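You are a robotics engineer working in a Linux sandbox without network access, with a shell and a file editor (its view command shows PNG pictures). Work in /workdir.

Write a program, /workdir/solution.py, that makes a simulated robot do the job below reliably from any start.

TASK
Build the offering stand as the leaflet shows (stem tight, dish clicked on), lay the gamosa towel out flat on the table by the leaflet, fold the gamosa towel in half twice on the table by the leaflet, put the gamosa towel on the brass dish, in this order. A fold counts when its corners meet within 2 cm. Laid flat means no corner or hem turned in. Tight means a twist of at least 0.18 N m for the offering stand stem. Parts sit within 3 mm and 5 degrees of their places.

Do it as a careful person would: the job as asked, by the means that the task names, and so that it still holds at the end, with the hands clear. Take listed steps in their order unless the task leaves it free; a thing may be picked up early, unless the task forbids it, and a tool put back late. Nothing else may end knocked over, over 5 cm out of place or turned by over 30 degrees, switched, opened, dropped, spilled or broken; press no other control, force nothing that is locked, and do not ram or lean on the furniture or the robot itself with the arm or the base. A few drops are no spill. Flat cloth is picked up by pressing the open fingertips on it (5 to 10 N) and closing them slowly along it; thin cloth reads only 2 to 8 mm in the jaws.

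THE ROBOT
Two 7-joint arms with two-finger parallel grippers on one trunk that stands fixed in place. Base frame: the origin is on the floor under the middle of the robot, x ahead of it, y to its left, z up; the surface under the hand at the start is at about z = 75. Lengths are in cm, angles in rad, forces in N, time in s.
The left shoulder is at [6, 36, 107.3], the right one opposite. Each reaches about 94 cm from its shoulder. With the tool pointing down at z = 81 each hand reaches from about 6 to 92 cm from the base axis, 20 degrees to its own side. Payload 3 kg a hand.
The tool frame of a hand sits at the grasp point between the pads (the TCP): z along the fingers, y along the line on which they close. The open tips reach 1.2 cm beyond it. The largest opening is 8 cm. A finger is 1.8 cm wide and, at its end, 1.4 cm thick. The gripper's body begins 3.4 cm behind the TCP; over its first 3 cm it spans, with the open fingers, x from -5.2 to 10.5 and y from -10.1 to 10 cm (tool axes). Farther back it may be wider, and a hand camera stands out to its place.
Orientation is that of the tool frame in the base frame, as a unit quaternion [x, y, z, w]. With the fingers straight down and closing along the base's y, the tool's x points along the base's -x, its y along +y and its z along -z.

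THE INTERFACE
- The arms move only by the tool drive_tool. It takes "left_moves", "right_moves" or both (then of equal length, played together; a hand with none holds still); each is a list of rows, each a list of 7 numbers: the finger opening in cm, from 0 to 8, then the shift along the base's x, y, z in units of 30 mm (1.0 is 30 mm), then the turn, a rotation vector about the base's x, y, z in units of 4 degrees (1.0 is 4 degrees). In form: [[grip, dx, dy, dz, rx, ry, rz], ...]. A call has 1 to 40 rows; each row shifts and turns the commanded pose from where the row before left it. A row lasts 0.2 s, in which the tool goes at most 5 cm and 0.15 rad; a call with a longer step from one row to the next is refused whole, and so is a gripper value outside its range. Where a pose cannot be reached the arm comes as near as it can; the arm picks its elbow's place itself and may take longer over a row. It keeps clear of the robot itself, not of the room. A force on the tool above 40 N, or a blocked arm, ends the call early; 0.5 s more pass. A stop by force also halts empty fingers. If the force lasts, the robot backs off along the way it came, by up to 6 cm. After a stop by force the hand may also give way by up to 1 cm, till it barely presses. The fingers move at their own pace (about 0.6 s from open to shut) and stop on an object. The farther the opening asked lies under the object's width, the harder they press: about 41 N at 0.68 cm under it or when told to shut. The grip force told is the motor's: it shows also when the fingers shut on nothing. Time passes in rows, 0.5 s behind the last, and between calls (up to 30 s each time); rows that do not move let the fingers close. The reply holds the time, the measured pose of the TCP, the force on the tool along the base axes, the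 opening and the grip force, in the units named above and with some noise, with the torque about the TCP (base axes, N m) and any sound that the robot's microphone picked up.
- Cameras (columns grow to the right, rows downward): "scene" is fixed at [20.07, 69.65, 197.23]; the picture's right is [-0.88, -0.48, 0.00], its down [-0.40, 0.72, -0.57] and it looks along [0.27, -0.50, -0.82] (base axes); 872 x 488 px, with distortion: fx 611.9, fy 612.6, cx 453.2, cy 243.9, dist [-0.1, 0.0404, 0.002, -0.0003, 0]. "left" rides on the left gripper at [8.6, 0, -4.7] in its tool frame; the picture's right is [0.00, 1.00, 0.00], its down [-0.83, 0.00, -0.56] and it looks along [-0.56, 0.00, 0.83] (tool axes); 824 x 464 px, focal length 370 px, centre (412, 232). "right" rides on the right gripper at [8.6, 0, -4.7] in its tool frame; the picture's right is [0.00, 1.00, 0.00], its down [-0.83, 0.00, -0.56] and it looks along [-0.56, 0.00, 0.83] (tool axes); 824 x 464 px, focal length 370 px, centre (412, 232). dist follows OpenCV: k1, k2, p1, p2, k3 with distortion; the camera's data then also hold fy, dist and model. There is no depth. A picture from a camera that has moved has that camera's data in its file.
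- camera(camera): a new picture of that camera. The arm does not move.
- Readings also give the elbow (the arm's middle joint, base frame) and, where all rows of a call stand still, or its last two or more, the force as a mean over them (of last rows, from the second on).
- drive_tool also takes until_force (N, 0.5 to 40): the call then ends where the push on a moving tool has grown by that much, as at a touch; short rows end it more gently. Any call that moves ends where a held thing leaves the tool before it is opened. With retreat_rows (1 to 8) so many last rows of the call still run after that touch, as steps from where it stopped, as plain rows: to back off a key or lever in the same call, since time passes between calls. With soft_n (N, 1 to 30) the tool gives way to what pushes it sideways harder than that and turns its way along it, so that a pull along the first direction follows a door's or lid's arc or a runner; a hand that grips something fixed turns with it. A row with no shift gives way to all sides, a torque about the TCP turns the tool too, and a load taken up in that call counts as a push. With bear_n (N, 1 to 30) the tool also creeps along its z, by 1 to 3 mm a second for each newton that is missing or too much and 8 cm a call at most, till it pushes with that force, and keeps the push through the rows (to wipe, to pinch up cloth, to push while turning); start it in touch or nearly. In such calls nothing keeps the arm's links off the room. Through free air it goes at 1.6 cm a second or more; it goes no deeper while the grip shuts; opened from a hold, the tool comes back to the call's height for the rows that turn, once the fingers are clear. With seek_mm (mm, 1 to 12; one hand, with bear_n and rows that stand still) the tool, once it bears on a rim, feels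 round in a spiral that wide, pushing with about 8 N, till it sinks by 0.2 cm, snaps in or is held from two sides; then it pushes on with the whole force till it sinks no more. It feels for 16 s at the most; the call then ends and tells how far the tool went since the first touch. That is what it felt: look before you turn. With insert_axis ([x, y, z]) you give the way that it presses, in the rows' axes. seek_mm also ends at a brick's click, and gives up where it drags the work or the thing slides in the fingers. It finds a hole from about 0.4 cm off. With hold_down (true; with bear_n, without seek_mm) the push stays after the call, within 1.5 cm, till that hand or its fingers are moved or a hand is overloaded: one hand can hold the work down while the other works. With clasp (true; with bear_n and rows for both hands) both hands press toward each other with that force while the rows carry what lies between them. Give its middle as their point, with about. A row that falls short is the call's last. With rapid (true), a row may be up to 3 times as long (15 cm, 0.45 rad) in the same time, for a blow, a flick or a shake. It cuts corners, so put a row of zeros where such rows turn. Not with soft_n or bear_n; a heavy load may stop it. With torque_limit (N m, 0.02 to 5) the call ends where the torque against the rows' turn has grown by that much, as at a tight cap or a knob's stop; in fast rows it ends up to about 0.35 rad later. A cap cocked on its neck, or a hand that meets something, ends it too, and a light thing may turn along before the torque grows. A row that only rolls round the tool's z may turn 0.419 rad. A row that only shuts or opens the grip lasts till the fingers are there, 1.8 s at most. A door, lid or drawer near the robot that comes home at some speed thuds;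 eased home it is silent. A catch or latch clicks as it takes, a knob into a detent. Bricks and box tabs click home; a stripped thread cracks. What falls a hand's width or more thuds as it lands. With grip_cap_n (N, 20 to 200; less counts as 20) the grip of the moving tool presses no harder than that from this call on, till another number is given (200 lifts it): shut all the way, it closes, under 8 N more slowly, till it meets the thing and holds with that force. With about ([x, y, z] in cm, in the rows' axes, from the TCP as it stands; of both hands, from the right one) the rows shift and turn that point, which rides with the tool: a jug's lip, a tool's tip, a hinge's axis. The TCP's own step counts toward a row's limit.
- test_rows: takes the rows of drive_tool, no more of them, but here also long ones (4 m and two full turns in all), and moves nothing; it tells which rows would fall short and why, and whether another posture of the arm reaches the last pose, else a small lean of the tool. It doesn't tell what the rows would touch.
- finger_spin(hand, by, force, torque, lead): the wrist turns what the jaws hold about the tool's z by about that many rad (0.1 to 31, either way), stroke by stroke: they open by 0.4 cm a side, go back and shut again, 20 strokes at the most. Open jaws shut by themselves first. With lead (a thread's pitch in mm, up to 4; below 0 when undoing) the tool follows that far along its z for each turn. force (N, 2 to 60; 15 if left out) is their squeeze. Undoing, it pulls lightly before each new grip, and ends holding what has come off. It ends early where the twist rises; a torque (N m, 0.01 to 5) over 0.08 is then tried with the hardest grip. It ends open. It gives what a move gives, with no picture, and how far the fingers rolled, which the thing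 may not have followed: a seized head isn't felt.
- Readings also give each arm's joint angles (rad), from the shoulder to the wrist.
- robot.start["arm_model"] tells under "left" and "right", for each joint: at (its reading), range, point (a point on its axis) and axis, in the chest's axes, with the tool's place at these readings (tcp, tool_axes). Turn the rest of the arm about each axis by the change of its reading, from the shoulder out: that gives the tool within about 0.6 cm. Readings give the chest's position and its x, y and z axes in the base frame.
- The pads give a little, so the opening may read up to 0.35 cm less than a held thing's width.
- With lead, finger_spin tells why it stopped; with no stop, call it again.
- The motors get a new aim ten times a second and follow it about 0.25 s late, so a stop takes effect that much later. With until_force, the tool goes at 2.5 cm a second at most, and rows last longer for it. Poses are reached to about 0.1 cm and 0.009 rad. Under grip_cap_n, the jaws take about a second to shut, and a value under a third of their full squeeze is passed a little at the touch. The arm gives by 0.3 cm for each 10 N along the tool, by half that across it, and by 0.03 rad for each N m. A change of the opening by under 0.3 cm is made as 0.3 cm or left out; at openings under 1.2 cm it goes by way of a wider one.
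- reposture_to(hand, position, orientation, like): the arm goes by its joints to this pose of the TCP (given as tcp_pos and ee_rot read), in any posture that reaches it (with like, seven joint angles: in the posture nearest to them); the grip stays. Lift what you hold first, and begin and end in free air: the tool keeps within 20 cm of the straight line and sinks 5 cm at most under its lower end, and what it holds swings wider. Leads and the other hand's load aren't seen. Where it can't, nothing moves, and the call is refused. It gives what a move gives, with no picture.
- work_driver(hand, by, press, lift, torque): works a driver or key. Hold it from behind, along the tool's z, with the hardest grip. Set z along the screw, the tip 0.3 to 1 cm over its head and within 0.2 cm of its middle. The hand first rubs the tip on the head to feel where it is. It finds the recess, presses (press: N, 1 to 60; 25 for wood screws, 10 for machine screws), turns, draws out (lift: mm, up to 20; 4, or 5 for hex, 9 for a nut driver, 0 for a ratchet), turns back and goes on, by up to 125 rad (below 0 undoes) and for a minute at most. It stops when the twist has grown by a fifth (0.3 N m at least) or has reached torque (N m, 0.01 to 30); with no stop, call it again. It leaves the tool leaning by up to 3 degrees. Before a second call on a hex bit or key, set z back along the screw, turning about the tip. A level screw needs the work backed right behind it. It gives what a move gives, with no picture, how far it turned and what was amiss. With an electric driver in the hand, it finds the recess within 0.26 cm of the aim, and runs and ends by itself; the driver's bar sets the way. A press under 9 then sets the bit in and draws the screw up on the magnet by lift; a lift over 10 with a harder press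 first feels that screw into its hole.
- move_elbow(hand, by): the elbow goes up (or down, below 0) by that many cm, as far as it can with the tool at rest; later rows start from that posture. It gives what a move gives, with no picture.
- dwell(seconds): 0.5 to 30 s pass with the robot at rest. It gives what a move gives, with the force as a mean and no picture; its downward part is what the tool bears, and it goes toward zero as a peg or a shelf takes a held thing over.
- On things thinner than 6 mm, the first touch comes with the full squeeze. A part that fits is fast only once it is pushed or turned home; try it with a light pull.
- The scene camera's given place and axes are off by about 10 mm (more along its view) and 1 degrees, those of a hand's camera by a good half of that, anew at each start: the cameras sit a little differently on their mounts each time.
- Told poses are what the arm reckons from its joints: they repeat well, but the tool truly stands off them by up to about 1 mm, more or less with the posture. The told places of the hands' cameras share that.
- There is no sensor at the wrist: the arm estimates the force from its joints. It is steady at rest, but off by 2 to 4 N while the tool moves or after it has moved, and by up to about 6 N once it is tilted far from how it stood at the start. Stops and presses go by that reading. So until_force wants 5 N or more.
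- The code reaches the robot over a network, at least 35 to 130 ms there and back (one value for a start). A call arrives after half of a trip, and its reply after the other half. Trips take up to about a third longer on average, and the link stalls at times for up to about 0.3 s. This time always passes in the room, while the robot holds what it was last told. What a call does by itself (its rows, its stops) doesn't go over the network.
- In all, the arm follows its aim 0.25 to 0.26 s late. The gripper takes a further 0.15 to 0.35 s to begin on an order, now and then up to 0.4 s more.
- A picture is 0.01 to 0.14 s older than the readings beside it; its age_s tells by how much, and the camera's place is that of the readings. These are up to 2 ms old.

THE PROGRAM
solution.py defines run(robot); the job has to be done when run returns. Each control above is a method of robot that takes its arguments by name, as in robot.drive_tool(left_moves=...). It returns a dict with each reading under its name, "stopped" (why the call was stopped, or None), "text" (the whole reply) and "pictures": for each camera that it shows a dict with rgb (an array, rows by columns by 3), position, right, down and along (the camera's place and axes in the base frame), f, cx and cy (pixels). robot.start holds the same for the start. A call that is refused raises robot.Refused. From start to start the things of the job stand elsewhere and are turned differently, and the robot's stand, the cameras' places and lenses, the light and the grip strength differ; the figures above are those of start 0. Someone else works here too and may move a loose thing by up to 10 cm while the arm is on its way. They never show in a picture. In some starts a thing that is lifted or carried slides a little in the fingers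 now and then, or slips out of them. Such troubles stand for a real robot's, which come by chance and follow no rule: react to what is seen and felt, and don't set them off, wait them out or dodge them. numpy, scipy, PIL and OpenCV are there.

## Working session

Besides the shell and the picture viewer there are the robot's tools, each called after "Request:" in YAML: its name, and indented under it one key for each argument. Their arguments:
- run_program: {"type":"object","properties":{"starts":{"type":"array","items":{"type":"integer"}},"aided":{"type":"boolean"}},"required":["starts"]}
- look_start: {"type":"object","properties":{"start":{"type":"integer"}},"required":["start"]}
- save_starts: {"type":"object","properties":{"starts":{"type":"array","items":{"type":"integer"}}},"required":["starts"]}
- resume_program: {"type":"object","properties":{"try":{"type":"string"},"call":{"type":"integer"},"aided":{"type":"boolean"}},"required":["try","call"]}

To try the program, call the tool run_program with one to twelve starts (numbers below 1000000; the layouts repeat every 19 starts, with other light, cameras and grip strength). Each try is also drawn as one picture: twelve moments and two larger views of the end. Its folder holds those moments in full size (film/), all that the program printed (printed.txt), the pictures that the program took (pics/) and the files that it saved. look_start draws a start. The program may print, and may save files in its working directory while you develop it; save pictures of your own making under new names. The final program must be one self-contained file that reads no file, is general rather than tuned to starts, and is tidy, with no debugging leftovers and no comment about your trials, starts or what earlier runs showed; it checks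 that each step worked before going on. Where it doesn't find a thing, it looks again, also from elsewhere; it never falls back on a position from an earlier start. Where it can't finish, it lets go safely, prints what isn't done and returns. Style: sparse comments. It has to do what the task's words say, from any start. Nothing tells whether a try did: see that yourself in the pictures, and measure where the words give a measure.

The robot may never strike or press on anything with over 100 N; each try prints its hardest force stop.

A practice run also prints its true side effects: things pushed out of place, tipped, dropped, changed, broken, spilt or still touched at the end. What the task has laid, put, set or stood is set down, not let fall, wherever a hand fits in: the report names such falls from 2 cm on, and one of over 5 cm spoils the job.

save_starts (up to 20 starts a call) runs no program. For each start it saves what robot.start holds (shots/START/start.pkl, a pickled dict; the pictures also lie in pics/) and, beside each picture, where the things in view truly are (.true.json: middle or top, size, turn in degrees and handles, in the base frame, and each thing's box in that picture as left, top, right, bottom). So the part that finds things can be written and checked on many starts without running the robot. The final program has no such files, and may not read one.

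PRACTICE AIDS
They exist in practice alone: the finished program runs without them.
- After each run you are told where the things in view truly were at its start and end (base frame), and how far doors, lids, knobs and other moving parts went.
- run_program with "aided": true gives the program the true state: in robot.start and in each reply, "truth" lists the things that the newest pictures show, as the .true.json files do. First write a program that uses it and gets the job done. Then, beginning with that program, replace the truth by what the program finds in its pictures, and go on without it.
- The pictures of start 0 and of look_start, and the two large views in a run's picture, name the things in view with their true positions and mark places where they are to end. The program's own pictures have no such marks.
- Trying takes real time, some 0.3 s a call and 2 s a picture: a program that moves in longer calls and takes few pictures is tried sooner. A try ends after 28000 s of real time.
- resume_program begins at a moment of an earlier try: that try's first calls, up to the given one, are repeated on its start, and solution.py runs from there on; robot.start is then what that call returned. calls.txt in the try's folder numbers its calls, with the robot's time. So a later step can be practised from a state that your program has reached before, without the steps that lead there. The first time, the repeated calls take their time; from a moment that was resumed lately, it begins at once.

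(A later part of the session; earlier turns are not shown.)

```bash
cd /workdir/dev; cat src/b_view.py src/c_survey.py src/d_parts.py; cat x_hook.py x_res.py x_tow.py x_e1.py x_stand.py
```

```text
class View:
    """A hand camera's picture, with its pose corrected for how the camera sits on its mount."""

    def __init__(self, picture, hand):
        self.raw = np.ascontiguousarray(picture['rgb'], np.uint8)
        self.told_eye = hand.rig.local(picture['position'])
        self.told_axes = hand.rig.axes.T @ np.array([picture[key] for key in ('right', 'down', 'along')], float).T
        self.focal, self.centre = picture['f'], np.array([picture['cx'], picture['cy']]) - 0.5
        self.remount(hand.mount)
        self.rebalance(hand.balance)

    def remount(self, mount):
        self.eye = self.told_eye + self.told_axes @ mount[:3]
        self.axes = self.told_axes @ turned(mount[3:])

    def rebalance(self, balance):
        self.rgb = cv2.GaussianBlur(np.minimum(self.raw * balance, 255).astype(np.float32), (0, 0), 0.6)

    def pixels(self, points):
        local = (np.asarray(points, float) - self.eye) @ self.axes
        return local[..., :2] / np.maximum(local[..., 2:], 1e-3) * self.focal + self.centre

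    def rays(self, pixels):
        flat = (np.asarray(pixels, float) - self.centre) / self.focal
        rays = np.concatenate([flat, np.ones_like(flat[..., :1])], -1) @ self.axes.T
        return rays / np.linalg.norm(rays, axis=-1, keepdims=True)

    def clear(self, pixels, floor=FINGER_ROW):
        """Whether pixels lie in the picture and above the band that the fingers travel in."""
        u, v = pixels[..., 0], pixels[..., 1]
        height, width = self.raw.shape[:2]
        return (u > 2) & (u < width - 3) & (v > 2) & (v < min(floor, height - 3))

    def colours(self, pixels):
        pixels = pixels.astype(np.float32)
        colours = cv2.remap(self.rgb, pixels.reshape(len(pixels), -1, 2), None, cv2.INTER_LINEAR, borderMode=cv2.BORDER_REPLICATE)
        return colours.reshape(pixels.shape[:-1] + (3,))

    def sample(self, points, floor=FINGER_ROW):
        pixels = self.pixels(points)
        return self.colours(pixels), self.clear(pixels, floor)


def steepest_rise(profile):
    rise = np.maximum(np.diff(profile), 0)
    first = max(rise.argmax() - 2, 0)
    weights = rise[first:first + 5] + 1e-6
    return first + 0.5 + weights @ np.arange(len(weights)) / weights.sum()


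def find_pads(views):
    """The outer tip corners of the two open pads in the picture, and the colour of the grey fingers beside them."""
    stack = np.array([view.raw for view in views])
    colour, brightest = stack.mean(0), cv2.GaussianBlur(stack.max((0, 3)).astype(np.float32), (0, 0), 0.8)
    grey = colour.max(2)
    dark = (brightest < 1.5 * np.percentile(brightest[340:], 6) + 12).astype(np.uint8)
    dark[:280] = 0
    count, labels, stats, middles = cv2.connectedComponentsWithStats(cv2.morphologyEx(dark, cv2.MORPH_OPEN, np.ones((9, 9))))
    corners, greys = [], []
    for side in (-1, 1):
        pad = max(range(1, count), key=lambda i: stats[i, 4] * ((middles[i, 0] - views[0].centre[0]) * side > 0))
        rows, columns = np.nonzero(labels == pad)
        top = int(np.percentile(rows, 2))
        lines = np.arange(top + 8, min(top + 38, rows.max()))
        rough = [side * (side * columns[rows == v]).max() for v in lines]
        edge = np.polyfit(lines, [u + side * (steepest_rise(grey[v, u + side * np.arange(-5, 7)]) - 5)
                                  for u, v in zip(rough, lines)], 1)
        tip = np.median([top + 4 - steepest_rise(grey[top + 4 - np.arange(14), int(np.polyval(edge, top)) - side * i])
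                         for i in range(10, 28)])
        corners.append([np.polyval(edge, tip), tip])
        greys += [colour[v, u + side * 9] for u, v in zip(rough, lines)]
    return np.array(corners), np.median(greys, 0)


def match_features(views):
    sift = cv2.SIFT_create(2500, contrastThreshold=0.02)
    features, pairs = [], []
    for view in views:
        points, looks = sift.detectAndCompute(cv2.cvtColor(view.raw[:FINGER_ROW], cv2.COLOR_RGB2GRAY), None)
        features.append((view, np.array([point.pt for point in points]) - 0.25, looks))
    for (a, pixels_a, looks_a), (b, pixels_b, looks_b) in itertools.combinations(features, 2):
        good = [(best.queryIdx, best.trainIdx) for best, second in cv2.BFMatcher().knnMatch(looks_a, looks_b, k=2)
                if best.distance < 0.8 * second.distance]
        if good and norm(a.told_eye - b.told_eye) > 2:
            first, second = np.array(good).T
            pairs.append((a, b, pixels_a[first], pixels_b[second]))
    return pairs


def calibrate(hand, views):
    """Finds the camera's white balance and its offset on its mount, with the hand still at the last view.

    The offset puts the pads where they are seen and makes the sight lines of matching features meet.
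    """
    corners, grey = find_pads(views)
    pads = hand.pos + (PAD_CORNER * [[1, -1, 1], [1, 1, 1]]) @ hand.rot.T
    pairs = match_features(views)

    def misses(mount):
        for view in views:
            view.remount(mount)
        out = []
        for a, b, pixels_a, pixels_b in pairs:
            base, ray_a, ray_b = unit(b.eye - a.eye), a.rays(pixels_a), b.rays(pixels_b)
            plane_a, plane_b = np.cross(base, ray_a), np.cross(base, ray_b)
            out.append((plane_a * ray_b).sum(1) * a.focal / np.sqrt((plane_a ** 2 + plane_b ** 2).sum(1)))
        return np.concatenate(out)

    def costs(mount):
        seen = misses(mount)[keep] / noise
        return np.concatenate([np.arcsinh(seen) * math.sqrt(60 / max(len(seen), 60)),
                               (views[-1].pixels(pads) - corners).ravel() / 0.7, mount / usual])

    mount, usual = np.zeros(6), np.array([0.5, 0.5, 1.0, 0.01, 0.01, 0.01])
    for gate, noise in ((0, 1.0), (12, 2.0), (4, 0.8), (1.5, 0.4)):
        keep = abs(misses(mount)) < gate
        mount = least_squares(costs, mount, x_scale=usual).x
    hand.mount, hand.balance = mount, grey.max() / grey
    for view in views:
        view.remount(hand.mount)
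        view.rebalance(hand.balance)


def chroma(colours):
    """Log ratios of green to red and of blue to green, and the log brightness."""
    logs = np.log(colours + 6)
    return logs[..., 1] - logs[..., 0], logs[..., 2] - logs[..., 1], logs[..., 0]


def find_table(views):
    """The middle of the table's near edge and the table's yaw, from where its wood ends in all views."""
    step = 0.5
    points = grid((-20, -100), (140, 100), step)
    slopes, counts = np.zeros(points.shape, np.float32), np.full(points.shape[:2], 1.5, np.float32)
    for view in views:
        colours, clear = view.sample(at(points, TABLE))
        green, _, light = chroma(colours)
        wood = cv2.GaussianBlur(0.7 * light - 4 * green, (0, 0), 1)
        clear = cv2.erode(clear.astype(np.uint8), np.ones((5, 5)))
        slopes += np.tanh(np.stack(np.gradient(wood), -1) / 0.1) * clear[..., None]
        counts += clear
    slopes /= counts[..., None]

    def best_at(yaw):
        axes = np.array([heading(yaw), left_of(heading(yaw))])
        places = grid((-10, -110), (130, 110), step) @ axes
        index = ((places - points[0, 0]) / step)[..., ::-1].astype(np.float32)
        ahead, aside = np.moveaxis(cv2.remap(slopes, index, None, cv2.INTER_LINEAR) @ axes.T, -1, 0)
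        half, deep = round(HALF_WIDTH / step), round(LEAFLET / step)
        sides = np.roll(cv2.blur(aside, (1, deep)), -deep // 2, 0)
        score = (cv2.blur(ahead, (2 * half, 1)) + 0.5 * (np.roll(sides, half, 1) - np.roll(sides, -half, 1))
                 - 0.3 * np.roll(cv2.blur(ahead, (half, 1)), -deep, 0))
        best = np.unravel_index(score.argmax(), score.shape)
        return float(score[best]), yaw, places[best]

    _, yaw, _ = max(best_at(yaw) for yaw in np.radians(np.arange(-75, 76, 1.5)))
    score, yaw, origin = max(best_at(yaw + extra) for extra in np.radians(np.arange(-1, 1.1, 0.25)))
    return origin, yaw, score


def survey(rig):
    """Looks round with both hands, calibrates their cameras and takes the table's frame."""
    views = {hand: [] for hand in rig.hands}
    for x, y, z, yaw, tilt in ((42, 22, 116, 35, 30), (32, 22, 125, 0, 20), (52, 22, 122, 0, 8),
                               (48, 42, 118, -50, 30), (62, 38, 120, -95, 20)):
        rig.move({hand: [viewpoint(np.array([x, y * hand.side, z]), rad(yaw) * hand.side, rad(tilt))] for hand in rig.hands})
        for hand in rig.hands:
            views[hand].append(hand.look())
    for hand in rig.hands:
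        calibrate(hand, views[hand])
    views = views[rig.left] + views[rig.right]
    origin, yaw, score = find_table(views)
    if score < 0.6:
        raise Trouble('the table was not found')
    rig.adopt_frame(origin, yaw)
    for view in views:
        view.eye, view.axes = rig.local(view.eye), rig.axes.T @ view.axes
    return views


def overhead(hand, place, height, yaw=None, tilt=rad(10)):
    """Brings the camera straight over a place, at a yaw near the given one, and takes a picture."""
    easy = hand.easy_yaw(place)
    wanted = hand.pose.yaw if yaw is None else yaw
    poses = [viewpoint(at(place, TABLE + height), option, tilt) for option in easy + np.radians(np.arange(-135, 136, 15))]
    poses.sort(key=lambda pose: abs(pose.yaw - wanted) + max(hand.stretch(pose) - 66, 34 - hand.stretch(pose), 0))
    for pose in poses[:8]:
        way = hand.way_to(hand.reaching(pose), pose.pos[2])
        if hand.can(*way):
            hand.move(*way)
            return hand.look()
    raise Trouble('no viewpoint is in reach')


def brass(colours):
    green, blue, _ = chroma(colours)
    return np.maximum(ramp(green - blue, 0.1, 0.3), ramp(colours[..., :2].min(-1), 240, 252))


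def silver(colours):
    green, blue, _ = chroma(colours)
    return ramp(green, -0.2, -0.02) * ramp(green - blue, 0.25, 0.1)


class Part:
    """A part of the stand: its circles as (radius, height), and where it was seen last."""

    def __init__(self, name, stuff, rims, bulk):
        self.name, self.stuff, self.rims, self.bulk = name, stuff, rims, bulk
        self.radius, self.level = rims[0]
        self.place = self.axis = None

    def outlines(self):
        yield None, self.radius * around(48), self.level


class Stem(Part):
    PROFILE = np.array([(-3.7, 0), (-3.55, 1.3), (-3.2, 2.15), (-2.7, 2.15), (-1.8, 1.15), (-0.6, 1.15), (0.2, 1.5),
                        (0.9, 1.2), (1.3, 1.4), (1.95, 2.7), (3.4, 2.7), (3.55, 0)])

    def outlines(self):
        """Standing, or lying with its head toward some side."""
        yield from super().outlines()
        outline = np.vstack([self.PROFILE, self.PROFILE[::-1] * [1, -1]])
        for axis in around(120):
            yield axis, outline @ [axis, left_of(axis)], 2.4


def mosaic(views, stuff, points, z):
    """How much of a stuff the views show at the points, steep sight lines counting most, and where any of them sees."""
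    total, weights = 0.0, 1e-9
    for view in views:
        colours, clear = view.sample(at(points, z))
        weight = clear * (1 + ((points - view.eye[:2]) ** 2).sum(-1) / (view.eye[2] - z) ** 2) ** -6.0
        total, weights = total + weight * stuff(colours), weights + weight
    return (total / weights).astype(np.float32), (weights > 1e-5).astype(np.float32)


def spot_part(views, part, others, low, high, step):
    """The best match of the part's outline in a box of the table: score, place and, if it lies, the way to its head."""
    margin = part.radius + 2.5
    points = grid(np.subtract(low, margin), np.add(high, margin), step)
    allowed = np.all((points >= low) & (points <= high), -1)
    for other in others:
        allowed &= np.linalg.norm(points - other.place, axis=-1) > other.bulk + part.bulk - 0.8
    maps, best, half = {}, (-1.0, None, None), round(margin / step)
    for axis, outline, level in part.outlines():
        if level not in maps:
            maps[level] = mosaic(views, part.stuff, points, TABLE + level)
        amount, seen = maps[level]
        inside = np.zeros((2 * half + 1,) * 2, np.uint8)
        cv2.fillPoly(inside, [np.round((outline[:, ::-1] / step + half) * 16).astype(np.int32)], 1, shift=4)
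        band = cv2.getStructuringElement(cv2.MORPH_ELLIPSE, (2 * round((0.8 + part.radius / 16) / step) + 1,) * 2)
        score = np.where(allowed, 0.0, -9.0)
        for sign, area in ((1, inside - cv2.erode(inside, band)), (-1, cv2.dilate(inside, band) - inside)):
            kernel = area / np.float32(area.sum())
            cover = cv2.filter2D(seen, -1, kernel, borderType=cv2.BORDER_CONSTANT)
            score += sign * cv2.filter2D(amount, -1, kernel, borderType=cv2.BORDER_CONSTANT) / np.maximum(cover, 0.1) - 9 * (cover < 0.6)
        index = np.unravel_index(score.argmax(), score.shape)
        if score[index] > best[0]:
            best = float(score[index]), points[index], axis
    return best


def rim_strength(view, rims, bases, axes=np.eye(3), floor=FINGER_ROW, blur=0.8):
    """For each base point: the mean contrast across circles about it, as far as they are in sight."""
    total, count = 0.0, 0.0
    for radius, height in rims:
        pixels = view.pixels(bases[:, None] + at(radius * around(96), height) @ axes.T)
        across = (np.roll(pixels, 1, 1) - np.roll(pixels, -1, 1))[..., ::-1] * [1, -1]
        across *= blur / (np.linalg.norm(across, axis=-1, keepdims=True) + 1e-6)
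        step = np.log((view.colours(pixels + across) + 8) / (view.colours(pixels - across) + 8))
        clear = view.clear(pixels, floor)
        total, count = total + (np.tanh(np.linalg.norm(step, axis=-1) / 0.3) * clear).sum(1), count + clear.sum(1)
    return total / np.maximum(count, 22 * len(rims))


def fit_rims(view, rims, base, reach, axes=np.eye(3), floor=FINGER_ROW):
    """Shifts a base point in its plane till the circles about it lie on edges."""
    for span, step, blur in ((reach, reach / 12, 1.5), (reach / 8, reach / 48, 0.8)):
        bases = base + at(grid((-span, -span), (span, span), step), 0).reshape(-1, 3) @ axes.T
        strength = rim_strength(view, rims, bases, axes, floor, blur)
        base = bases[strength.argmax()]
    return base, float(strength.max())


def fit_held_dish(view, rims, pivot, base, axes):
    """The base point and axes of a dish that has swung a little about the fingers and may have slid in them."""
    def placed(change):
        spin = turned(axes @ change[:3] / 15)
        return pivot + spin @ (base - pivot) + axes @ [change[3], 0, change[4]], spin @ axes

    def cost(change, blur, rims):
        point, frame = placed(change)
        return 0.02 * change[3:] @ change[3:] - rim_strength(view, rims, point[None], frame, 464, blur)[0]

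    def refined(change):
        for blur, size, circles in ((3, 0.2, rims[-2:]), (3, 0.15, rims), (1.5, 0.1, rims), (1, 0.05, rims)):
            fit = minimize(cost, change, (blur, circles), 'Nelder-Mead',
                           options={'initial_simplex': change + np.eye(6, 5) * size, 'xatol': 0.01, 'fatol': 3e-4})
            change = fit.x
        return fit

    guesses = grid((-0.4, -2.6, -2, 0, 0), (0.4, 0.6, 2, 0, 0), 0.2).reshape(-1, 5) * [3, 1, 1, 1, 1]
    guesses = sorted(guesses, key=lambda change: cost(change, 3, rims[-2:]))
    fit = min(map(refined, guesses[:6]), key=lambda fit: fit.fun)
    return *placed(fit.x), -fit.fun
import pickle as _pk, time as _tm
np.set_printoptions(precision=2, suppress=True, linewidth=200)
LOG = []; TRUTH = {}; _look = Hand.look; _call = Rig.call; CALLS = [0]
def _c(self, control, **kw):
    CALLS[0] += 1
    r = _call(self, control, **kw)
    if r.get('truth'):
        for t in r['truth']:
            if 'centre' in t or t['name'] not in TRUTH: TRUTH[t['name']] = t
    return r
Rig.call = _c
def true(rig, name, key='centre'):
    return rig.local([t for n, t in TRUTH.items() if n.endswith(name)][0][key])
def _l(self):
    v = _look(self); rig = self.rig
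    import inspect
    tr = {n: {k: (rig.local(x) if k in ('centre', 'own_corners') else x) for k, x in t.items()} for n, t in TRUTH.items()}
    LOG.append(dict(call=CALLS[0], hand=self.name, png=cv2.imencode('.png', v.raw)[1], view=v, pos=self.pos, rot=self.rot, grip=self.grip, truth=tr,
                    by=[f.function for f in inspect.stack()[1:4]], frame=(rig.origin, rig.axes)))
    return v
Hand.look = _l
def dump(rig):
    out = []
    for e in LOG:
        v = e['view']; h = getattr(rig, e['hand'])
        out.append(dict(e, view={k: x for k, x in v.__dict__.items() if k not in ('raw', 'rgb')}, balance=h.balance, mount=h.mount))
    _pk.dump(out, open('log.pkl', 'wb'))
VERB = [1]
def watch(owner, name, show):
    f = getattr(owner, name) if not isinstance(owner, dict) else owner[name]
    def g(*a, **k):
        r = f(*a, **k)
        if VERB[0]:
            s = show(r, *a, **k)
            if s: print(s, end=' ')
        return r
    owner.__setitem__(name, g) if isinstance(owner, dict) else setattr(owner, name, g)
_drive = Rig.drive
def _d(self, rows, **o):
    try: return _drive(self, rows, **o)
    except Trouble as t:
        print('\n  !call', CALLS[0], t, [(h.name[0], h.pos.round(1).tolist(), h.gap) for h in rows]); raise
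Rig.drive = _d
RIG = []
RESS = {(76.93, 74.95, 150.3): ([50.887, 5.879], -0.78103, {'left': ([0.17541, -0.05225, -0.08165, 0.0021, -0.01399, 0.00359], [1.0, 1.1222, 1.31]), 'right': ([0.12542, -0.15238, -1.80625, 0.00596, 0.00544, -0.00358], [1.0, 1.0842, 1.1811])}, [25.9, -29.49]), (1.59, 106.43, 157.94): ([27.5, -5.0], 0.0, {'left': ([0.13101, 0.32348, -0.39512, -0.00125, 0.00486, 0.0058], [1.0, 1.1081, 1.2193]), 'right': ([-0.29663, -0.20387, -0.97346, 0.00827, 0.01047, -0.00467], [1.0032, 1.0, 1.0154])}, [22.46, -30.82]), (20.3, 26.91, 185.41): ([37.5, 9.5], 0.0, {'left': ([0.28153, 0.42949, 0.00323, -0.01285, -0.00568, 0.00194], [1.0, 1.125, 1.2796]), 'right': ([0.85827, -0.22615, 0.35709, 0.00532, 0.00402, 0.00286], [1.0, 1.0672, 1.1416])}, [24.58, -27.77]), (6.79, -97.35, 223.79): ([52.0, 0.0], 0.0, {'left': ([0.43766, -0.81699, -0.28641, 0.00252, 0.00457, -0.00046], [1.0, 1.0853, 1.2186]), 'right': ([-0.37539, -0.11223, -0.01853, 0.00381, 0.00381, 0.00361], [1.0, 1.0779, 1.1472])}, [25.71, -28.7]), (26.72, 15.62, 185.15): ([37.5, -9.5], 0.0, {'left': ([-0.17429, -0.5697, 0.6267, -0.01002, 0.00332, -0.00643], [1.0, 1.0807, 1.2423]), 'right': ([0.09966, 0.78447, -0.10306, 0.01052, -0.00038, 0.00803], [1.0, 1.041, 1.1667])}, [23.53, -30.86]), (18.95, 8.11, 188.2): ([32.5, 0.5], 0.0, {'left': ([0.24271, 0.21876, -0.90777, 0.00144, -0.00299, 0.00225], [1.0, 1.1738, 1.4169]), 'right': ([0.29795, 0.17211, 1.39739, -0.00105, 0.00154, -0.00304], [1.0, 1.0783, 1.2094])}, [24.014999999999997, -28.405833333333344])}
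def restore(robot):
    p = robot.camera(camera='scene')['pictures']['scene']['position']; CALLS[0] = 0
    RES = RESS[min(RESS, key=lambda k: norm(np.subtract(k, p)))]
    rig = Rig(robot); RIG[:] = [rig]; rig.adopt_frame(np.array(RES[0]), RES[1])
    if 'left_tcp_pos' not in rig.state: rig.call('dwell', seconds=0.5)
    for h in rig.hands:
        h.mount, h.balance = map(np.array, RES[2][h.name]); h.grip = 0 if h.gap < 1 else min(h.gap, 8)
        h.yaw = h.bearing(h.pos) + h.side * h.reading('joint angles')[6]
    return rig, np.array(RES[3])
def corners_true(rig):
    return true(rig, 'towel', 'own_corners')
def tw(rig, tag=''):
    rig.call('camera', camera='scene'); t = TRUTH['gamosa towel']; k = corners_true(rig)
    print('\n W%d' % CALLS[0], tag, k.round(1).tolist(), t['lies_open'], t['top_z'], end=' '); return k
def pairs(k):
    d = np.linalg.norm(k[:, None] - k[None], axis=2); return d
watch(Towel, 'tauten', lambda r, t, *a: 'T%.1f f%.1f' % (r, (t.right.force - t.left.force)[1] / 2))
watch(Towel, 'holding', lambda r, t, *h: 'g' + '/'.join('%.2f' % x.gap for x in h))
watch(Sheet, 'corners', lambda r, *a: '<' + ' '.join('%.1f,%.1f%s%d:%.2f' % (*c.tip, '?RL'[c.side], math.degrees(angle_of(c.inward)), c.score) for c in r) + '>')
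for name in ('trail', 'turn_out', 'let_go', 'lay', 'fold_long', 'fold_short', 'offer'):
    watch(Towel, name, lambda r, t, *a, name=name: tw(t.rig, name) is None)
watch(Towel, 'pinch', lambda r, t, h, *a: 'p%.2f' % h.gap)
watch(Towel, 'scoop', lambda r, t, h, *a: 's%.2f' % h.gap)
_op = Hand.open
def op(h, g):
    if h.grip == 0 and h.gap > .2: h.look(); tw(h.rig, 'preopen')
    r = _op(h, g)
    h.look(); return r
Hand.open = op
_dr = Rig.drive
def dr(g, rows, **k):
    r = _dr(g, rows, **k)
    if k.get('bear_n', 0) > 7:
        h = list(rows)[0]; print('[z%.2f r%.2f f%.0f tq%.2f g%.2f]' % (h.pos[2], math.degrees(h.pose.lean[1]), h.force[2], h.reading('torque')[0], h.gap), end='')
    return r
Rig.drive = dr
watch(Sheet, 'tip', lambda r, *a: str(r.round(1)))
def run(robot):
    rig, dish = restore(robot); t = Towel(rig, dish)
    try:
        watch(Towel, 'scoop', lambda r, t, h, *a, **k: (h.look(), tw(t.rig, 'scoop')) is None)
        s = Sheet(gaze(t.left, np.array([t.near + 8, 18]), 30), z=TABLE + .25)
        t.fold_short(s)
        s = Sheet(gaze(t.left, np.array([t.near + 8, 7]), 30), z=TABLE + .4); s.corners(.3)
    except Trouble as e: print('TROUBLE', e); tw(rig)
    finally: dump(rig)
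watch(globals(), 'fit_rims', lambda r, v, rims, base, *a, **k: 'r%.0f:%.2f' % (rims[0][0], r[1]) + ('[%.1f]' % norm(r[0] - base) if norm(r[0] - base) > .3 else '') if r[1] < .6 or norm(r[0] - base) > .3 else '')
watch(globals(), 'fit_held_dish', lambda r, *a: 'D%.2f z%.2f t%.1f' % (r[2], r[0][2], math.degrees(math.acos(r[1][2, 2]))))
watch(Hand, 'touch', lambda r, h, *a, **k: 'z%.2f' % h.pos[2] if r else '')
watch(Rig, 'drive', lambda r, g, rows, **k: ('SEEK ' * ('seek_mm' in k) + ('tq%.2f ' % r['right_torque'][2] if 'torque_limit' in k and r['stopped'] else '') + r.get('heard', '')))
_p = persist
def persist(what, *a):
    print('\n[%d %s]' % (CALLS[0], what[:14]), end=' '); return _p(what, *a)
def run(robot):
    rig = Rig(robot); RIG[:] = [rig]
    try:
        views = survey(rig); st = Stand(rig); st.build(views)
        print('\nSTATE', CALLS[0], dict(origin=rig.origin.round(2).tolist(), yaw=round(angle_of(rig.axes[:, 0]), 4), dish=st.dish.place.round(2).tolist()))
    except Stuck as t: print('STUCK', t)
    finally: dump(rig)
```

```bash
cd /workdir/dev; cat src/e_stand.py; cat offl.py t_v.py t_dia.py
```

```text
def persist(what, step, recover, tries=4):
    trouble = None
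    for _ in range(tries):
        try:
            if trouble:
                recover()
            return step()
        except Trouble as error:
            trouble = error
            print(f'Could not {what}: {trouble}.')
    raise Stuck(what)


def hand_points(pose, grip):
    """Points on the outside of the fingers, the gripper and its camera."""
    fingers = [(x, grip / 2 + y, z) for x in (-0.9, 0.9) for y, z in ((0, 1.2), (1.4, 1.2), (1.6, -1), (2.6, -3))]
    body = [(x, y, z) for x in (-3.2, 3.2) for y in (0, 5, 10) for z in (-3.4, -9)] + [(-5.2, 0, -5), (7, 2, -3.4), (10.5, 3, -3.4)]
    half = np.array(fingers + body)
    return pose.pos + np.vstack([half, half * [1, -1, 1]]) @ pose.rot.T


class Stand:
    """Builds the stand with the right hand: foot, petal ring, silver collar, stem, dish."""
    SEAT, ROD_TOP, STEM_TOP, DISH_BASE = 81.4, 85.7, 91.2, 90.05
    HANG = rad(40)

    def __init__(self, rig):
        self.rig, self.hand = rig, rig.right
        self.dish = Part('dish', brass, [(16.26, 3.5), (15.41, 3.32), (14.53, 1.5), (9.9, 1.38), (4.92, 1.41)], 13.5)
        self.foot = Part('foot', brass, [(7.48, 0.65), (6.75, 1.2)], 7.5)
        self.collar = Part('silver collar', silver, [(2.7, 1.3), (0.52, 2.0)], 2.7)
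        self.stem = Stem('stem', brass, [(2.7, 6.5)], 2.7)
        self.ring = Part('petal ring', brass, [(2.7, 0.9), (0.52, 1.2)], 2.7)
        self.loose = [self.dish, self.foot, self.collar, self.stem, self.ring]

    def build(self, views):
        self.rig.left.park()
        self.spot_all(views)
        for what, step in (('put the petal ring on the rod', lambda: self.thread(self.ring, 0.0)),
                           ('put the silver collar on the rod', lambda: self.thread(self.collar, 1.2)),
                           ('put the stem on the rod', self.place_stem),
                           ('screw the stem tight', self.tighten),
                           ('click the dish on', self.mount_dish)):
            persist(what, step, self.recover, 5)

    def others(self, part):
        return [other for other in self.loose if other is not part and other.place is not None]

    def spot_all(self, views):
        for index, part in enumerate(self.loose):
            known = [other for other in self.loose[:index] if other.place is not None]
            score, place, axis = spot_part(views, part, known, (0, -HALF_WIDTH), (LEAFLET + 8, HALF_WIDTH), 0.25)
            part.place, part.axis = (place, axis) if score > 0.3 else (None, None)

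    def sweep(self):
        self.spot_all([overhead(self.hand, np.array(place), 38) for place in ((26, -30), (8, -30), (12, -10), (22, 4))])

    def find(self, part, yaw=None):
        """Looks at a part from straight above, following it if it is no longer where it was."""
        for _ in range(5):
            if part.place is None:
                self.sweep()
                if part.place is None:
                    break
            view = overhead(self.hand, part.place, max(26, 22 + 1.2 * part.radius), yaw)
            for reach in (2, 13):
                score, place, axis = spot_part([view], part, self.others(part), part.place - reach, part.place + reach,
                                               0.12 if part.radius < 4 else 0.25)
                if score > (0.75 if part is self.stem else 0.4):
                    break
            if axis is None and place is not None:
                base, strength = fit_rims(view, part.rims, at(place, TABLE), 0.7)
                place, score = base[:2], score * (strength > 0.55)
            part.place, part.axis = (place, axis) if score > 0.35 else (None, None)
            if part.place is not None and norm(place - view.eye[:2]) < 2.5:
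                return
        raise Trouble(f'the {part.name} was not found')

    def clearance(self, pose, grip, target=None):
        """How far the hand stays from the leaflet and from all parts but the target."""
        points = hand_points(pose, grip)
        shapes = {self.foot: ((7.5, 1.3), (5.5, 3.2), (4, 4.8), (2.7, 16.5)), self.dish: ((16.3, 3.5),), self.stem: ((3.9, 6.6),)}
        gaps = [np.maximum(LEAFLET + 0.3 * (points[:, 2] - TABLE) - points[:, 0], abs(points[:, 1]) - 22)]
        for part in self.others(target):
            distance = np.linalg.norm(points[:, :2] - part.place, axis=1)
            gaps += [np.maximum(distance - radius, points[:, 2] - TABLE - top) for radius, top in shapes.get(part, ((2.7, 2),))]
        return np.min(gaps)

    def top_grasp(self, part, z, grip):
        easy = self.hand.easy_yaw(part.place)
        poses = [Pose(at(part.place, z), easy + rad(turn)) for turn in range(-120, 121, 6)]
        return max(poses, key=lambda pose: min(self.clearance(pose, grip, part), 2.5) - 0.3 * abs(pose.yaw - easy))

    def close_on(self, grasp, part, low, high):
        hand = self.hand
        hand.move(grasp.moved(-3 * grasp.rot[:, 2]), step=2.5)
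        if hand.touch(grasp.pos - hand.pos, force=8, step=0.5):
            raise Trouble(f'a finger came down on something at the {part.name}')
        hand.settle(grasp)
        hand.open(0)
        if not low < hand.gap < high:
            hand.open(7.5 if high > 3 else 3)
            raise Trouble(f'the {part.name} was not between the fingers')

    def pick_upright(self, part, z):
        hand = self.hand
        hand.grip = 7.2
        grasp = self.top_grasp(part, z, hand.grip)
        hand.move(*hand.way_to(grasp.level(z + 6.5), 93))
        base, strength = fit_rims(hand.look(), part.rims, at(part.place, TABLE), 1.2)
        if strength < 0.4 or norm(base[:2] - part.place) > 0.6:
            raise Trouble(f'the {part.name} has moved')
        self.close_on(grasp, part, 4.8, 5.7)
        return hand.pos[2] - TABLE

    def holding(self, part):
        if self.hand.gap < 0.2 or (part.radius < 4 and self.hand.gap < 4.6):
            raise Trouble(f'the {part.name} is no longer in the fingers')

    def follow_foot(self, view, least=0.4):
        base, strength = fit_rims(view, self.foot.rims, at(self.foot.place, TABLE), 1.0)
        if strength > least:
            self.foot.place = base[:2]
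        return strength > least

    def over_rod(self, part, hold, z):
        """Carries a part, held that far above its base, till its hole is over the rod."""
        hand = self.hand
        for _ in range(3):
            yaw = wrap(hand.pose.yaw, hand.easy_yaw(self.foot.place))
            hand.move(*hand.way_to(Pose(at(self.foot.place, z), yaw), z), step=2.5)
            self.holding(part)
            view, before = hand.look(), self.foot.place
            if self.follow_foot(view) and norm(self.foot.place - before) < 0.8:
                base, strength = fit_rims(view, part.rims[-1:], hand.pos - hold * UP, 0.8, floor=464)
                offset = base - hand.pos if strength > 0.3 else np.zeros(3)
                return hand.settle(Pose(at(self.foot.place - offset[:2], z), yaw))
            self.find(self.foot)
        raise Trouble('the foot was not where it was seen')

    def lower_onto_rod(self, seat, slack, step):
        hand = self.hand
        for seek in (5, 10, None):
            hand.touch(UP * (seat - 1.5 - hand.pos[2]), force=6, step=step)
            if hand.pos[2] < seat - 1:
                break
            if hand.pos[2] < seat + slack:
                return
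            if seek:
                hand.stay(5, bear_n=8, seek_mm=seek)
                hand.move(hand.pose.moved(0.1 * UP))
        raise Trouble('it did not go onto the rod')

    def thread(self, part, below):
        hand = self.hand
        self.find(self.foot)
        self.find(part)
        hold = self.pick_upright(part, TABLE + 1.5)
        away = unit(part.place - self.dish.place) * np.clip(20.5 - norm(part.place - self.dish.place), 0, 2.5)
        hand.move(hand.pose.moved(at(away, 0.8)), step=1)
        self.over_rod(part, hold, self.ROD_TOP + hold + 0.9)
        self.lower_onto_rod(self.SEAT + below + hold, 0.8, 0.4)
        self.holding(part)
        hand.open(7)
        self.loose.remove(part)
        hand.move(hand.pose.level(94))

    def free_spot(self, part, poses_at):
        """The pose at which a held part is set down: clear of the edges and of the other parts, and not far off."""
        options = []
        for spot in grid((6, -36), (32, 0), 2).reshape(-1, 2):
            room = min(norm(spot - other.place) - other.radius - part.radius for other in self.others(part))
            options += [(min(room, 3) + min(self.clearance(pose, 7, part), 2) - 0.04 * norm(spot - part.place)
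                         - 0.15 * max(abs(self.hand.stretch(pose) - 51) - 12, 0), spot, pose)
                        for pose in poses_at(spot) if room > 0]
        return sorted(options, key=lambda option: -option[0])

    def set_down(self, pose, height):
        hand = self.hand
        hand.move(*hand.way_to(pose.moved(1.5 * UP), height), step=2.5, turn=0.1)
        hand.touch(-3.5 * UP, force=5, step=0.3)
        hand.open(7.2)
        hand.move(hand.pose.moved(-5 * hand.rot[:, 2]), step=2)

    def raise_stem(self):
        """Takes the lying stem by its head, tips it upright and stands it on the table."""
        hand, stem = self.hand, self.stem
        head = at(stem.place + 2.65 * stem.axis, TABLE + 2.7)
        hand.grip = 7.6
        for yaw, lean in ((angle_of(-stem.axis), rad(22)), (angle_of(stem.axis), rad(43))):
            grasp = Pose(head, wrap(yaw, hand.easy_yaw(head)), -stem.axis * lean)
            way = hand.way_to(grasp.moved(-8 * grasp.rot[:, 2]), 95)
            for _, spot, upright in self.free_spot(stem, lambda spot: [
                    Pose(at(spot, TABLE + 5.85), grasp.yaw + turn, heading(angle_of(stem.axis) + turn) * (rad(83.5) - lean))
                    for turn in (0, -0.4, 0.4)])[:40:4]:
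                carry = grasp.moved(3 * UP), grasp.to(upright.pos + 2.5 * UP), upright.moved(2.5 * UP)
                if hand.can(*way, grasp, *carry, upright, upright.moved(-6 * upright.rot[:, 2])):
                    hand.move(*way)
                    self.close_on(grasp, stem, 5.0, 5.7)
                    hand.move(*carry, step=2, turn=0.1)
                    self.holding(stem)
                    self.set_down(upright, 0)
                    stem.place, stem.axis = spot, None
                    return hand.straighten(spot)
        raise Trouble('the stem is out of reach')

    def place_stem(self):
        hand, stem = self.hand, self.stem
        self.find(stem)
        if stem.axis is not None:
            self.raise_stem()
            self.find(stem)
            if stem.axis is not None:
                raise Trouble('the stem fell over')
        hold = self.pick_upright(stem, TABLE + 6.0)
        self.over_rod(stem, hold, self.ROD_TOP + hold + 0.8)
        self.lower_onto_rod(self.ROD_TOP - 0.5 + hold, 0.28, 0.2)
        self.holding(stem)
        hand.open(6.6)
        self.loose.remove(stem)

    def tighten(self):
        """Turns the stem stroke by stroke, bearing down so that the foot stays, till two strokes in a row meet the twist."""
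        hand, turned_by, firm = self.hand, 0.0, 0
        if hand.pos[2] > 93:
            self.find(self.foot)
        for _ in range(14):
            hand.grip = 6.8
            z = self.STEM_TOP - 0.5 + 0.5 * ramp(turned_by, 26, 0)
            start = Pose(at(self.foot.place, z), hand.easy_yaw(self.foot.place) + rad(125))
            if firm:
                start.yaw = min(start.yaw, hand.pose.yaw + 0.8)
            hand.move(*hand.way_to(start, z + 2.5)[:2], turn=0.14)
            if not self.follow_foot(hand.look()):
                raise Trouble('the foot has moved')
            hand.touch(at(self.foot.place, z) - hand.pos, force=8, step=0.5)
            hand.settle(start.to(at(self.foot.place, z)))
            hand.open(0)
            self.holding(self.stem)
            pose = hand.pose
            reply = hand.move(Pose(pose.pos, pose.yaw - (0.8 if firm else 4.7)), turn=0.1 if firm else 0.3, bear_n=20, torque_limit=0.35)
            turned_by += pose.yaw - hand.pose.yaw
            firm = firm + 1 if reply['stopped'] else 0
            hand.open(6.8)
            if firm == 2:
                break
        hand.move(hand.pose.level(self.STEM_TOP + 4))
        hand.grip = 2.0
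        hand.move(hand.pose.level(self.STEM_TOP + 2.5))
        hand.touch(-2.5 * UP, step=0.2)
        top = hand.pos[2] - TIP
        hand.move(hand.pose.level(100))
        if firm < 2 or abs(top - self.STEM_TOP) > 0.35:
            raise Trouble('the stem is not down on the collar')

    def rim_grasp(self, base, side, tilt=0.0):
        """The fingers astride the slanting wall of a dish whose other side hangs down by tilt."""
        out = heading(side)
        return Pose(base + turned(at(-tilt * left_of(out), 0)) @ at(15.4 * out, 2.95), side - math.pi / 2, out * (tilt - rad(23)))

    def carry_height(self, side):
        return self.STEM_TOP + 7 + 10 * max(heading(side) @ unit(self.dish.place - self.foot.place), 0)

    def tipping_way(self, side):
        """Tips the dish up over its far edge and lifts it: held level, it would pry the fingers open."""
        way = []
        for part in np.linspace(0, 1, 5):
            tilt = part * self.HANG
            shift = heading(side) * (14.5 * (math.cos(tilt) - 1) + 2.5 * part) - [1.5 * (part > 0), 0]
            way.append(self.rim_grasp(at(self.dish.place + shift, TABLE + 14.5 * math.sin(tilt)), side, tilt))
        return way + [self.rim_grasp(at(self.dish.place + shift - [2, 0], self.carry_height(side)), side, self.HANG)]

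    def levelling_way(self, place, side):
        """Brings the hanging dish down over the stem, level by the time that the stem takes its weight."""
        return [self.rim_grasp(at(place, self.STEM_TOP + height), side, part * self.HANG) for part, height in
                ((1, self.carry_height(side) - self.STEM_TOP), (1, 4), (0.75, 3), (0.5, 2.2), (0.25, 1.4), (0, 0.6), (0, -1.3))]

    def place_dish(self):
        hand, dish, foot = self.hand, self.dish, self.foot
        self.find(foot)
        self.find(dish)
        hand.grip = 3.0
        plans = []
        for first, last in itertools.product(np.radians(np.arange(135, 230, 15)), np.radians(np.arange(120, 250, 15))):
            up, down = self.tipping_way(first), self.levelling_way(foot.place, last)
            cost = (sum(max(abs(hand.stretch(pose) - 52) - 14, 0) for pose in (up[0], up[-1], down[0], down[-1]))
                    + 3 * abs(first - math.pi) + 2 * abs(last - first) + 10 * max(2 - self.clearance(up[0], 3, dish), 0))
            plans.append((cost, last, up, down))
        for _, side, up, down in sorted(plans, key=lambda plan: plan[0])[:12]:
            way = hand.way_to(up[0].moved(-8 * up[0].rot[:, 2]), 98)
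            if hand.can(*way, *up, *down):
                break
        else:
            raise Trouble('the dish is out of reach')
        hand.move(*way)
        base, strength = fit_rims(hand.look(), dish.rims, at(dish.place, TABLE), 1.2)
        if strength < 0.4 or norm(base[:2] - dish.place) > 0.6:
            raise Trouble('the dish has moved')
        self.close_on(up[0], dish, 0.3, 0.9)
        hand.move(*up[1:-1], step=1.5, turn=0.07)
        self.dish_swing()
        hand.move(up[-1], down[0], step=2, turn=0.07)
        down = self.levelling_way(foot.place - self.dish_swing(), side)
        hand.move(*down[1:-1], step=1.5, turn=0.1)
        hand.move(down[-1], step=0.4, until_force=16)
        self.loose.remove(dish)
        hand.open(3)
        hand.move(hand.pose.moved(-8 * hand.rot[:, 2]), step=2)

    def dish_swing(self):
        """How far the middle of the held dish has swung aside."""
        self.holding(self.dish)
        pivot, axes = self.hand.pos, self.hand.rot @ turned([rad(-23), 0, 0]) @ [[0, 1, 0], [1, 0, 0], [0, 0, -1]]
        base, _, strength = fit_held_dish(self.hand.look(), self.dish.rims, pivot, pivot - axes @ [15.4, 0, 2.95], axes)
        if strength < 0.3 or self.hand.gap > 1.0:
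            raise Trouble('the dish hangs askew in the fingers')
        return (base - pivot) @ axes[:, 1] * axes[:2, 1] * (strength > 0.42)

    def see_dish(self):
        """Whether the dish is seen level on its stem."""
        view = overhead(self.hand, self.foot.place, 46)
        base, strength = fit_rims(view, self.dish.rims, at(self.foot.place, self.DISH_BASE), 1.5)
        if strength > 0.6:
            self.dish.place = self.foot.place = base[:2]
        return strength > 0.6

    def mount_dish(self):
        """Sets the dish on the stem and presses its middle till it clicks."""
        hand, seated = self.hand, self.DISH_BASE + 1.5 + TIP + 0.2
        if self.dish in self.loose:
            self.place_dish()
        self.see_dish()
        hand.grip = 0
        hand.move(*hand.way_to(Pose(at(self.foot.place, seated + 2.5), hand.easy_yaw(self.foot.place)), 102))
        if not hand.touch(-3.3 * UP, force=6, step=0.2) or hand.pos[2] < seated - 0.4:
            self.loose.append(self.dish)
            raise Trouble('the dish is not on the stem')
        clicked = hand.pos[2] > seated + 0.3 and 'heard' in hand.stay(5, bear_n=12, seek_mm=8)
        clicked = 'heard' in hand.stay(10, bear_n=29) or clicked
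        if not clicked:
            hand.move(hand.pose.moved(0.5 * UP))
            clicked = 'heard' in hand.move(hand.pose.moved(-2.5 * UP), step=0.1, until_force=34)
        hand.move(hand.pose.level(102), step=2)
        hand.open(8)
        if not self.see_dish():
            raise Trouble('the dish does not sit level on the stem')
        if not clicked:
            raise Trouble('no click was heard')

    def recover(self):
        """Sets down what the hand still holds, and looks at the parts anew."""
        hand = self.hand
        if hand.grip == 0 and hand.gap > 0.25:
            pose = hand.pose
            if hand.gap > 3:
                part = self.stem if self.collar not in self.loose else self.collar if self.ring not in self.loose else self.ring
                hand.move(pose.level(max(pose.pos[2], 93.5 if part is self.stem else 88.5)), step=2)
                pose = self.free_spot(part, lambda spot: [pose.to(at(spot, TABLE + (6 if part is self.stem else 1.5)))])[0][2]
                self.set_down(pose, 0)
            else:
                self.return_dish()
        hand.grip = max(hand.grip, 3)
        hand.rise(102)
        hand.grip = 8
        hand.straighten(np.array([18.0, -24.0]))
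        if self.dish in self.loose:
            self.sweep()

    def return_dish(self):
        hand = self.hand
        side = hand.pose.yaw + math.pi / 2
        way = self.tipping_way(side)
        if norm(hand.pos[:2] - way[-1].pos[:2]) > 8 and hand.pos[2] > self.STEM_TOP:
            way = self.tipping_way(np.clip(side, rad(135), rad(210)))
            hand.move(way[-1].to(at(hand.pos, way[-1].pos[2])), way[-1], step=2, turn=0.07)
        hand.move(*[pose for pose in way[:0:-1] if pose.pos[2] < hand.pos[2] + 1], way[0].moved([-1.5, 0, 0.2]), step=1.5, turn=0.07)
        hand.open(3)
        hand.move(hand.pose.moved(-6 * hand.rot[:, 2]), step=2)
import pickle,sys,time,glob,json,os
SRC='/workdir/dev/src/'
exec(''.join(open(f).read() for f in sorted(glob.glob(SRC+'[a-p]_*.py'))))
np.set_printoptions(precision=2,suppress=True,linewidth=200)
class Fake:
    start={}
def fake_rig(): return Rig(Fake())
def put(rig,h,pos,rot): rig.state={**rig.state,h+'_tcp_pos':pos,h+'_ee_rot':Rotation.from_matrix(rot).as_quat()}
def mont(ims,cols,out='/workdir/tmp/a.png'):
    H=max(i.shape[0] for i in ims); W=max(i.shape[1] for i in ims); L=[]
    for i in ims:
        b=np.zeros((H+2,W+2,3),np.uint8); b[:i.shape[0],:i.shape[1]]=i if i.ndim==3 else i[...,None]; L.append(b)
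    while len(L)%cols: L.append(L[0]*0)
    cv2.imwrite(out,np.vstack([np.hstack(L[i:i+cols]) for i in range(0,len(L),cols)])[...,::-1])
def load(d):
    L=pickle.load(open(d+'/log.pkl','rb'))
    for e in L:
        v=View.__new__(View); v.__dict__.update(e['view']); v.raw=cv2.imdecode(e['png'],1); v.rebalance(e['balance']); e['view']=v
    return L
def tru(e,name,key='centre'): return np.array([t for n,t in e['truth'].items() if n.endswith(name)][0][key])
def u8(a): return np.clip(a,0,255).astype(np.uint8)
def draw(s,views,z=75.1,corners=None,extra=()):
    c,ok=views[0].sample(at(s.points,z)); a=u8(c*(.5+.5*ok[...,None])).copy()
    cs,_=cv2.findContours(s.mask.astype(np.uint8),cv2.RETR_LIST,cv2.CHAIN_APPROX_NONE); cv2.drawContours(a,cs,-1,(0,200,0),1)
    P=lambda p: tuple(int(round(x)) for x in ((p[:2]-s.points[0,0])/s.STEP)[::-1])
    for k in (s.corners(.2) if corners is None else corners):
        cv2.line(a,P(k.tip),P(k.tip+4*k.hem),(0,0,255),1); cv2.line(a,P(k.tip),P(k.tip+3*k.end),(0,255,255),1)
        cv2.putText(a,'%.2f%s'%(k.score,'?RL'[k.side]),P(k.tip-2*k.inward),0,.45,(255,255,0),1)
    for p in extra: cv2.circle(a,P(p),2,(255,0,255),-1)
    return a
def oldview(f):
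    j=json.load(open(f.replace('.png','.json'))); j['rgb']=cv2.imread(f)[...,::-1]; rig=fake_rig(); rig.adopt_frame(np.array([42.5,0]),0)
    rig.left.balance=np.array([1,1,1.06]); return View(j,rig.left)
exec(open('offl.py').read())
import sys
L=load(sorted(glob.glob('../runs/%s_*'%sys.argv[1]))[int(os.environ.get('I',0))])
sel=[int(a) for a in sys.argv[3:]] or range(len(L))
ims=[]
for i in sel:
    e=L[i]; v=e['view']; im=u8(v.rgb).copy()
    if 'gamosa towel' in e['truth']:
        for n,p in zip('CBAD',v.pixels(tru(e,'towel','own_corners'))): cv2.putText(im,n,tuple(int(x) for x in np.clip(p,-999,2000)),0,.6,(0,0,255),2)
    cv2.putText(im,'%d c%d %s'%(i,e['call'],e['by'][:2]),(5,20),0,.6,(255,255,0),2); ims.append(cv2.resize(im,None,fx=float(os.environ.get('S',.7)),fy=float(os.environ.get('S',.7)),interpolation=cv2.INTER_AREA))
mont(ims,int(sys.argv[2]))
exec(open('offl.py').read())
for run,idx,z in (('070',[0,1,2,3,4,9],75.1),('071',[0,5],75.2),('073',[0,2,5],75.3)):
  L=load(glob.glob('../runs/%s_*'%run)[0])
  for i in idx:
    e=L[i]; k=tru(e,'towel','own_corners'); s=Sheet(e['view'],z=z)
    for n,p in zip('CBAD',k):
        if p[2]>76.6 or s.amount(s.seen,p[None,None,:2])[0,0]<1: continue
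        hem=np.array([0,-1. if p[1]>17 else 1]); end=np.array([1. if p[0]<17 else -1,0])
        cs=[c for c in s.corners(.4) if norm(c.tip-p[:2])<1.2]
        if cs: hem,end=cs[0].hem,cs[0].end
        g=grid((2,2),(6.6,6.4),.05); a=s.amount(s.diamonds,p[:2]+g@np.array([hem,end])); j=np.unravel_index(a.argmax(),a.shape)
        print(run,i,n,p,'dia',g[j],'%.2f'%a.max(),'tip',(cs[0].tip-p[:2]) if cs else None)
```

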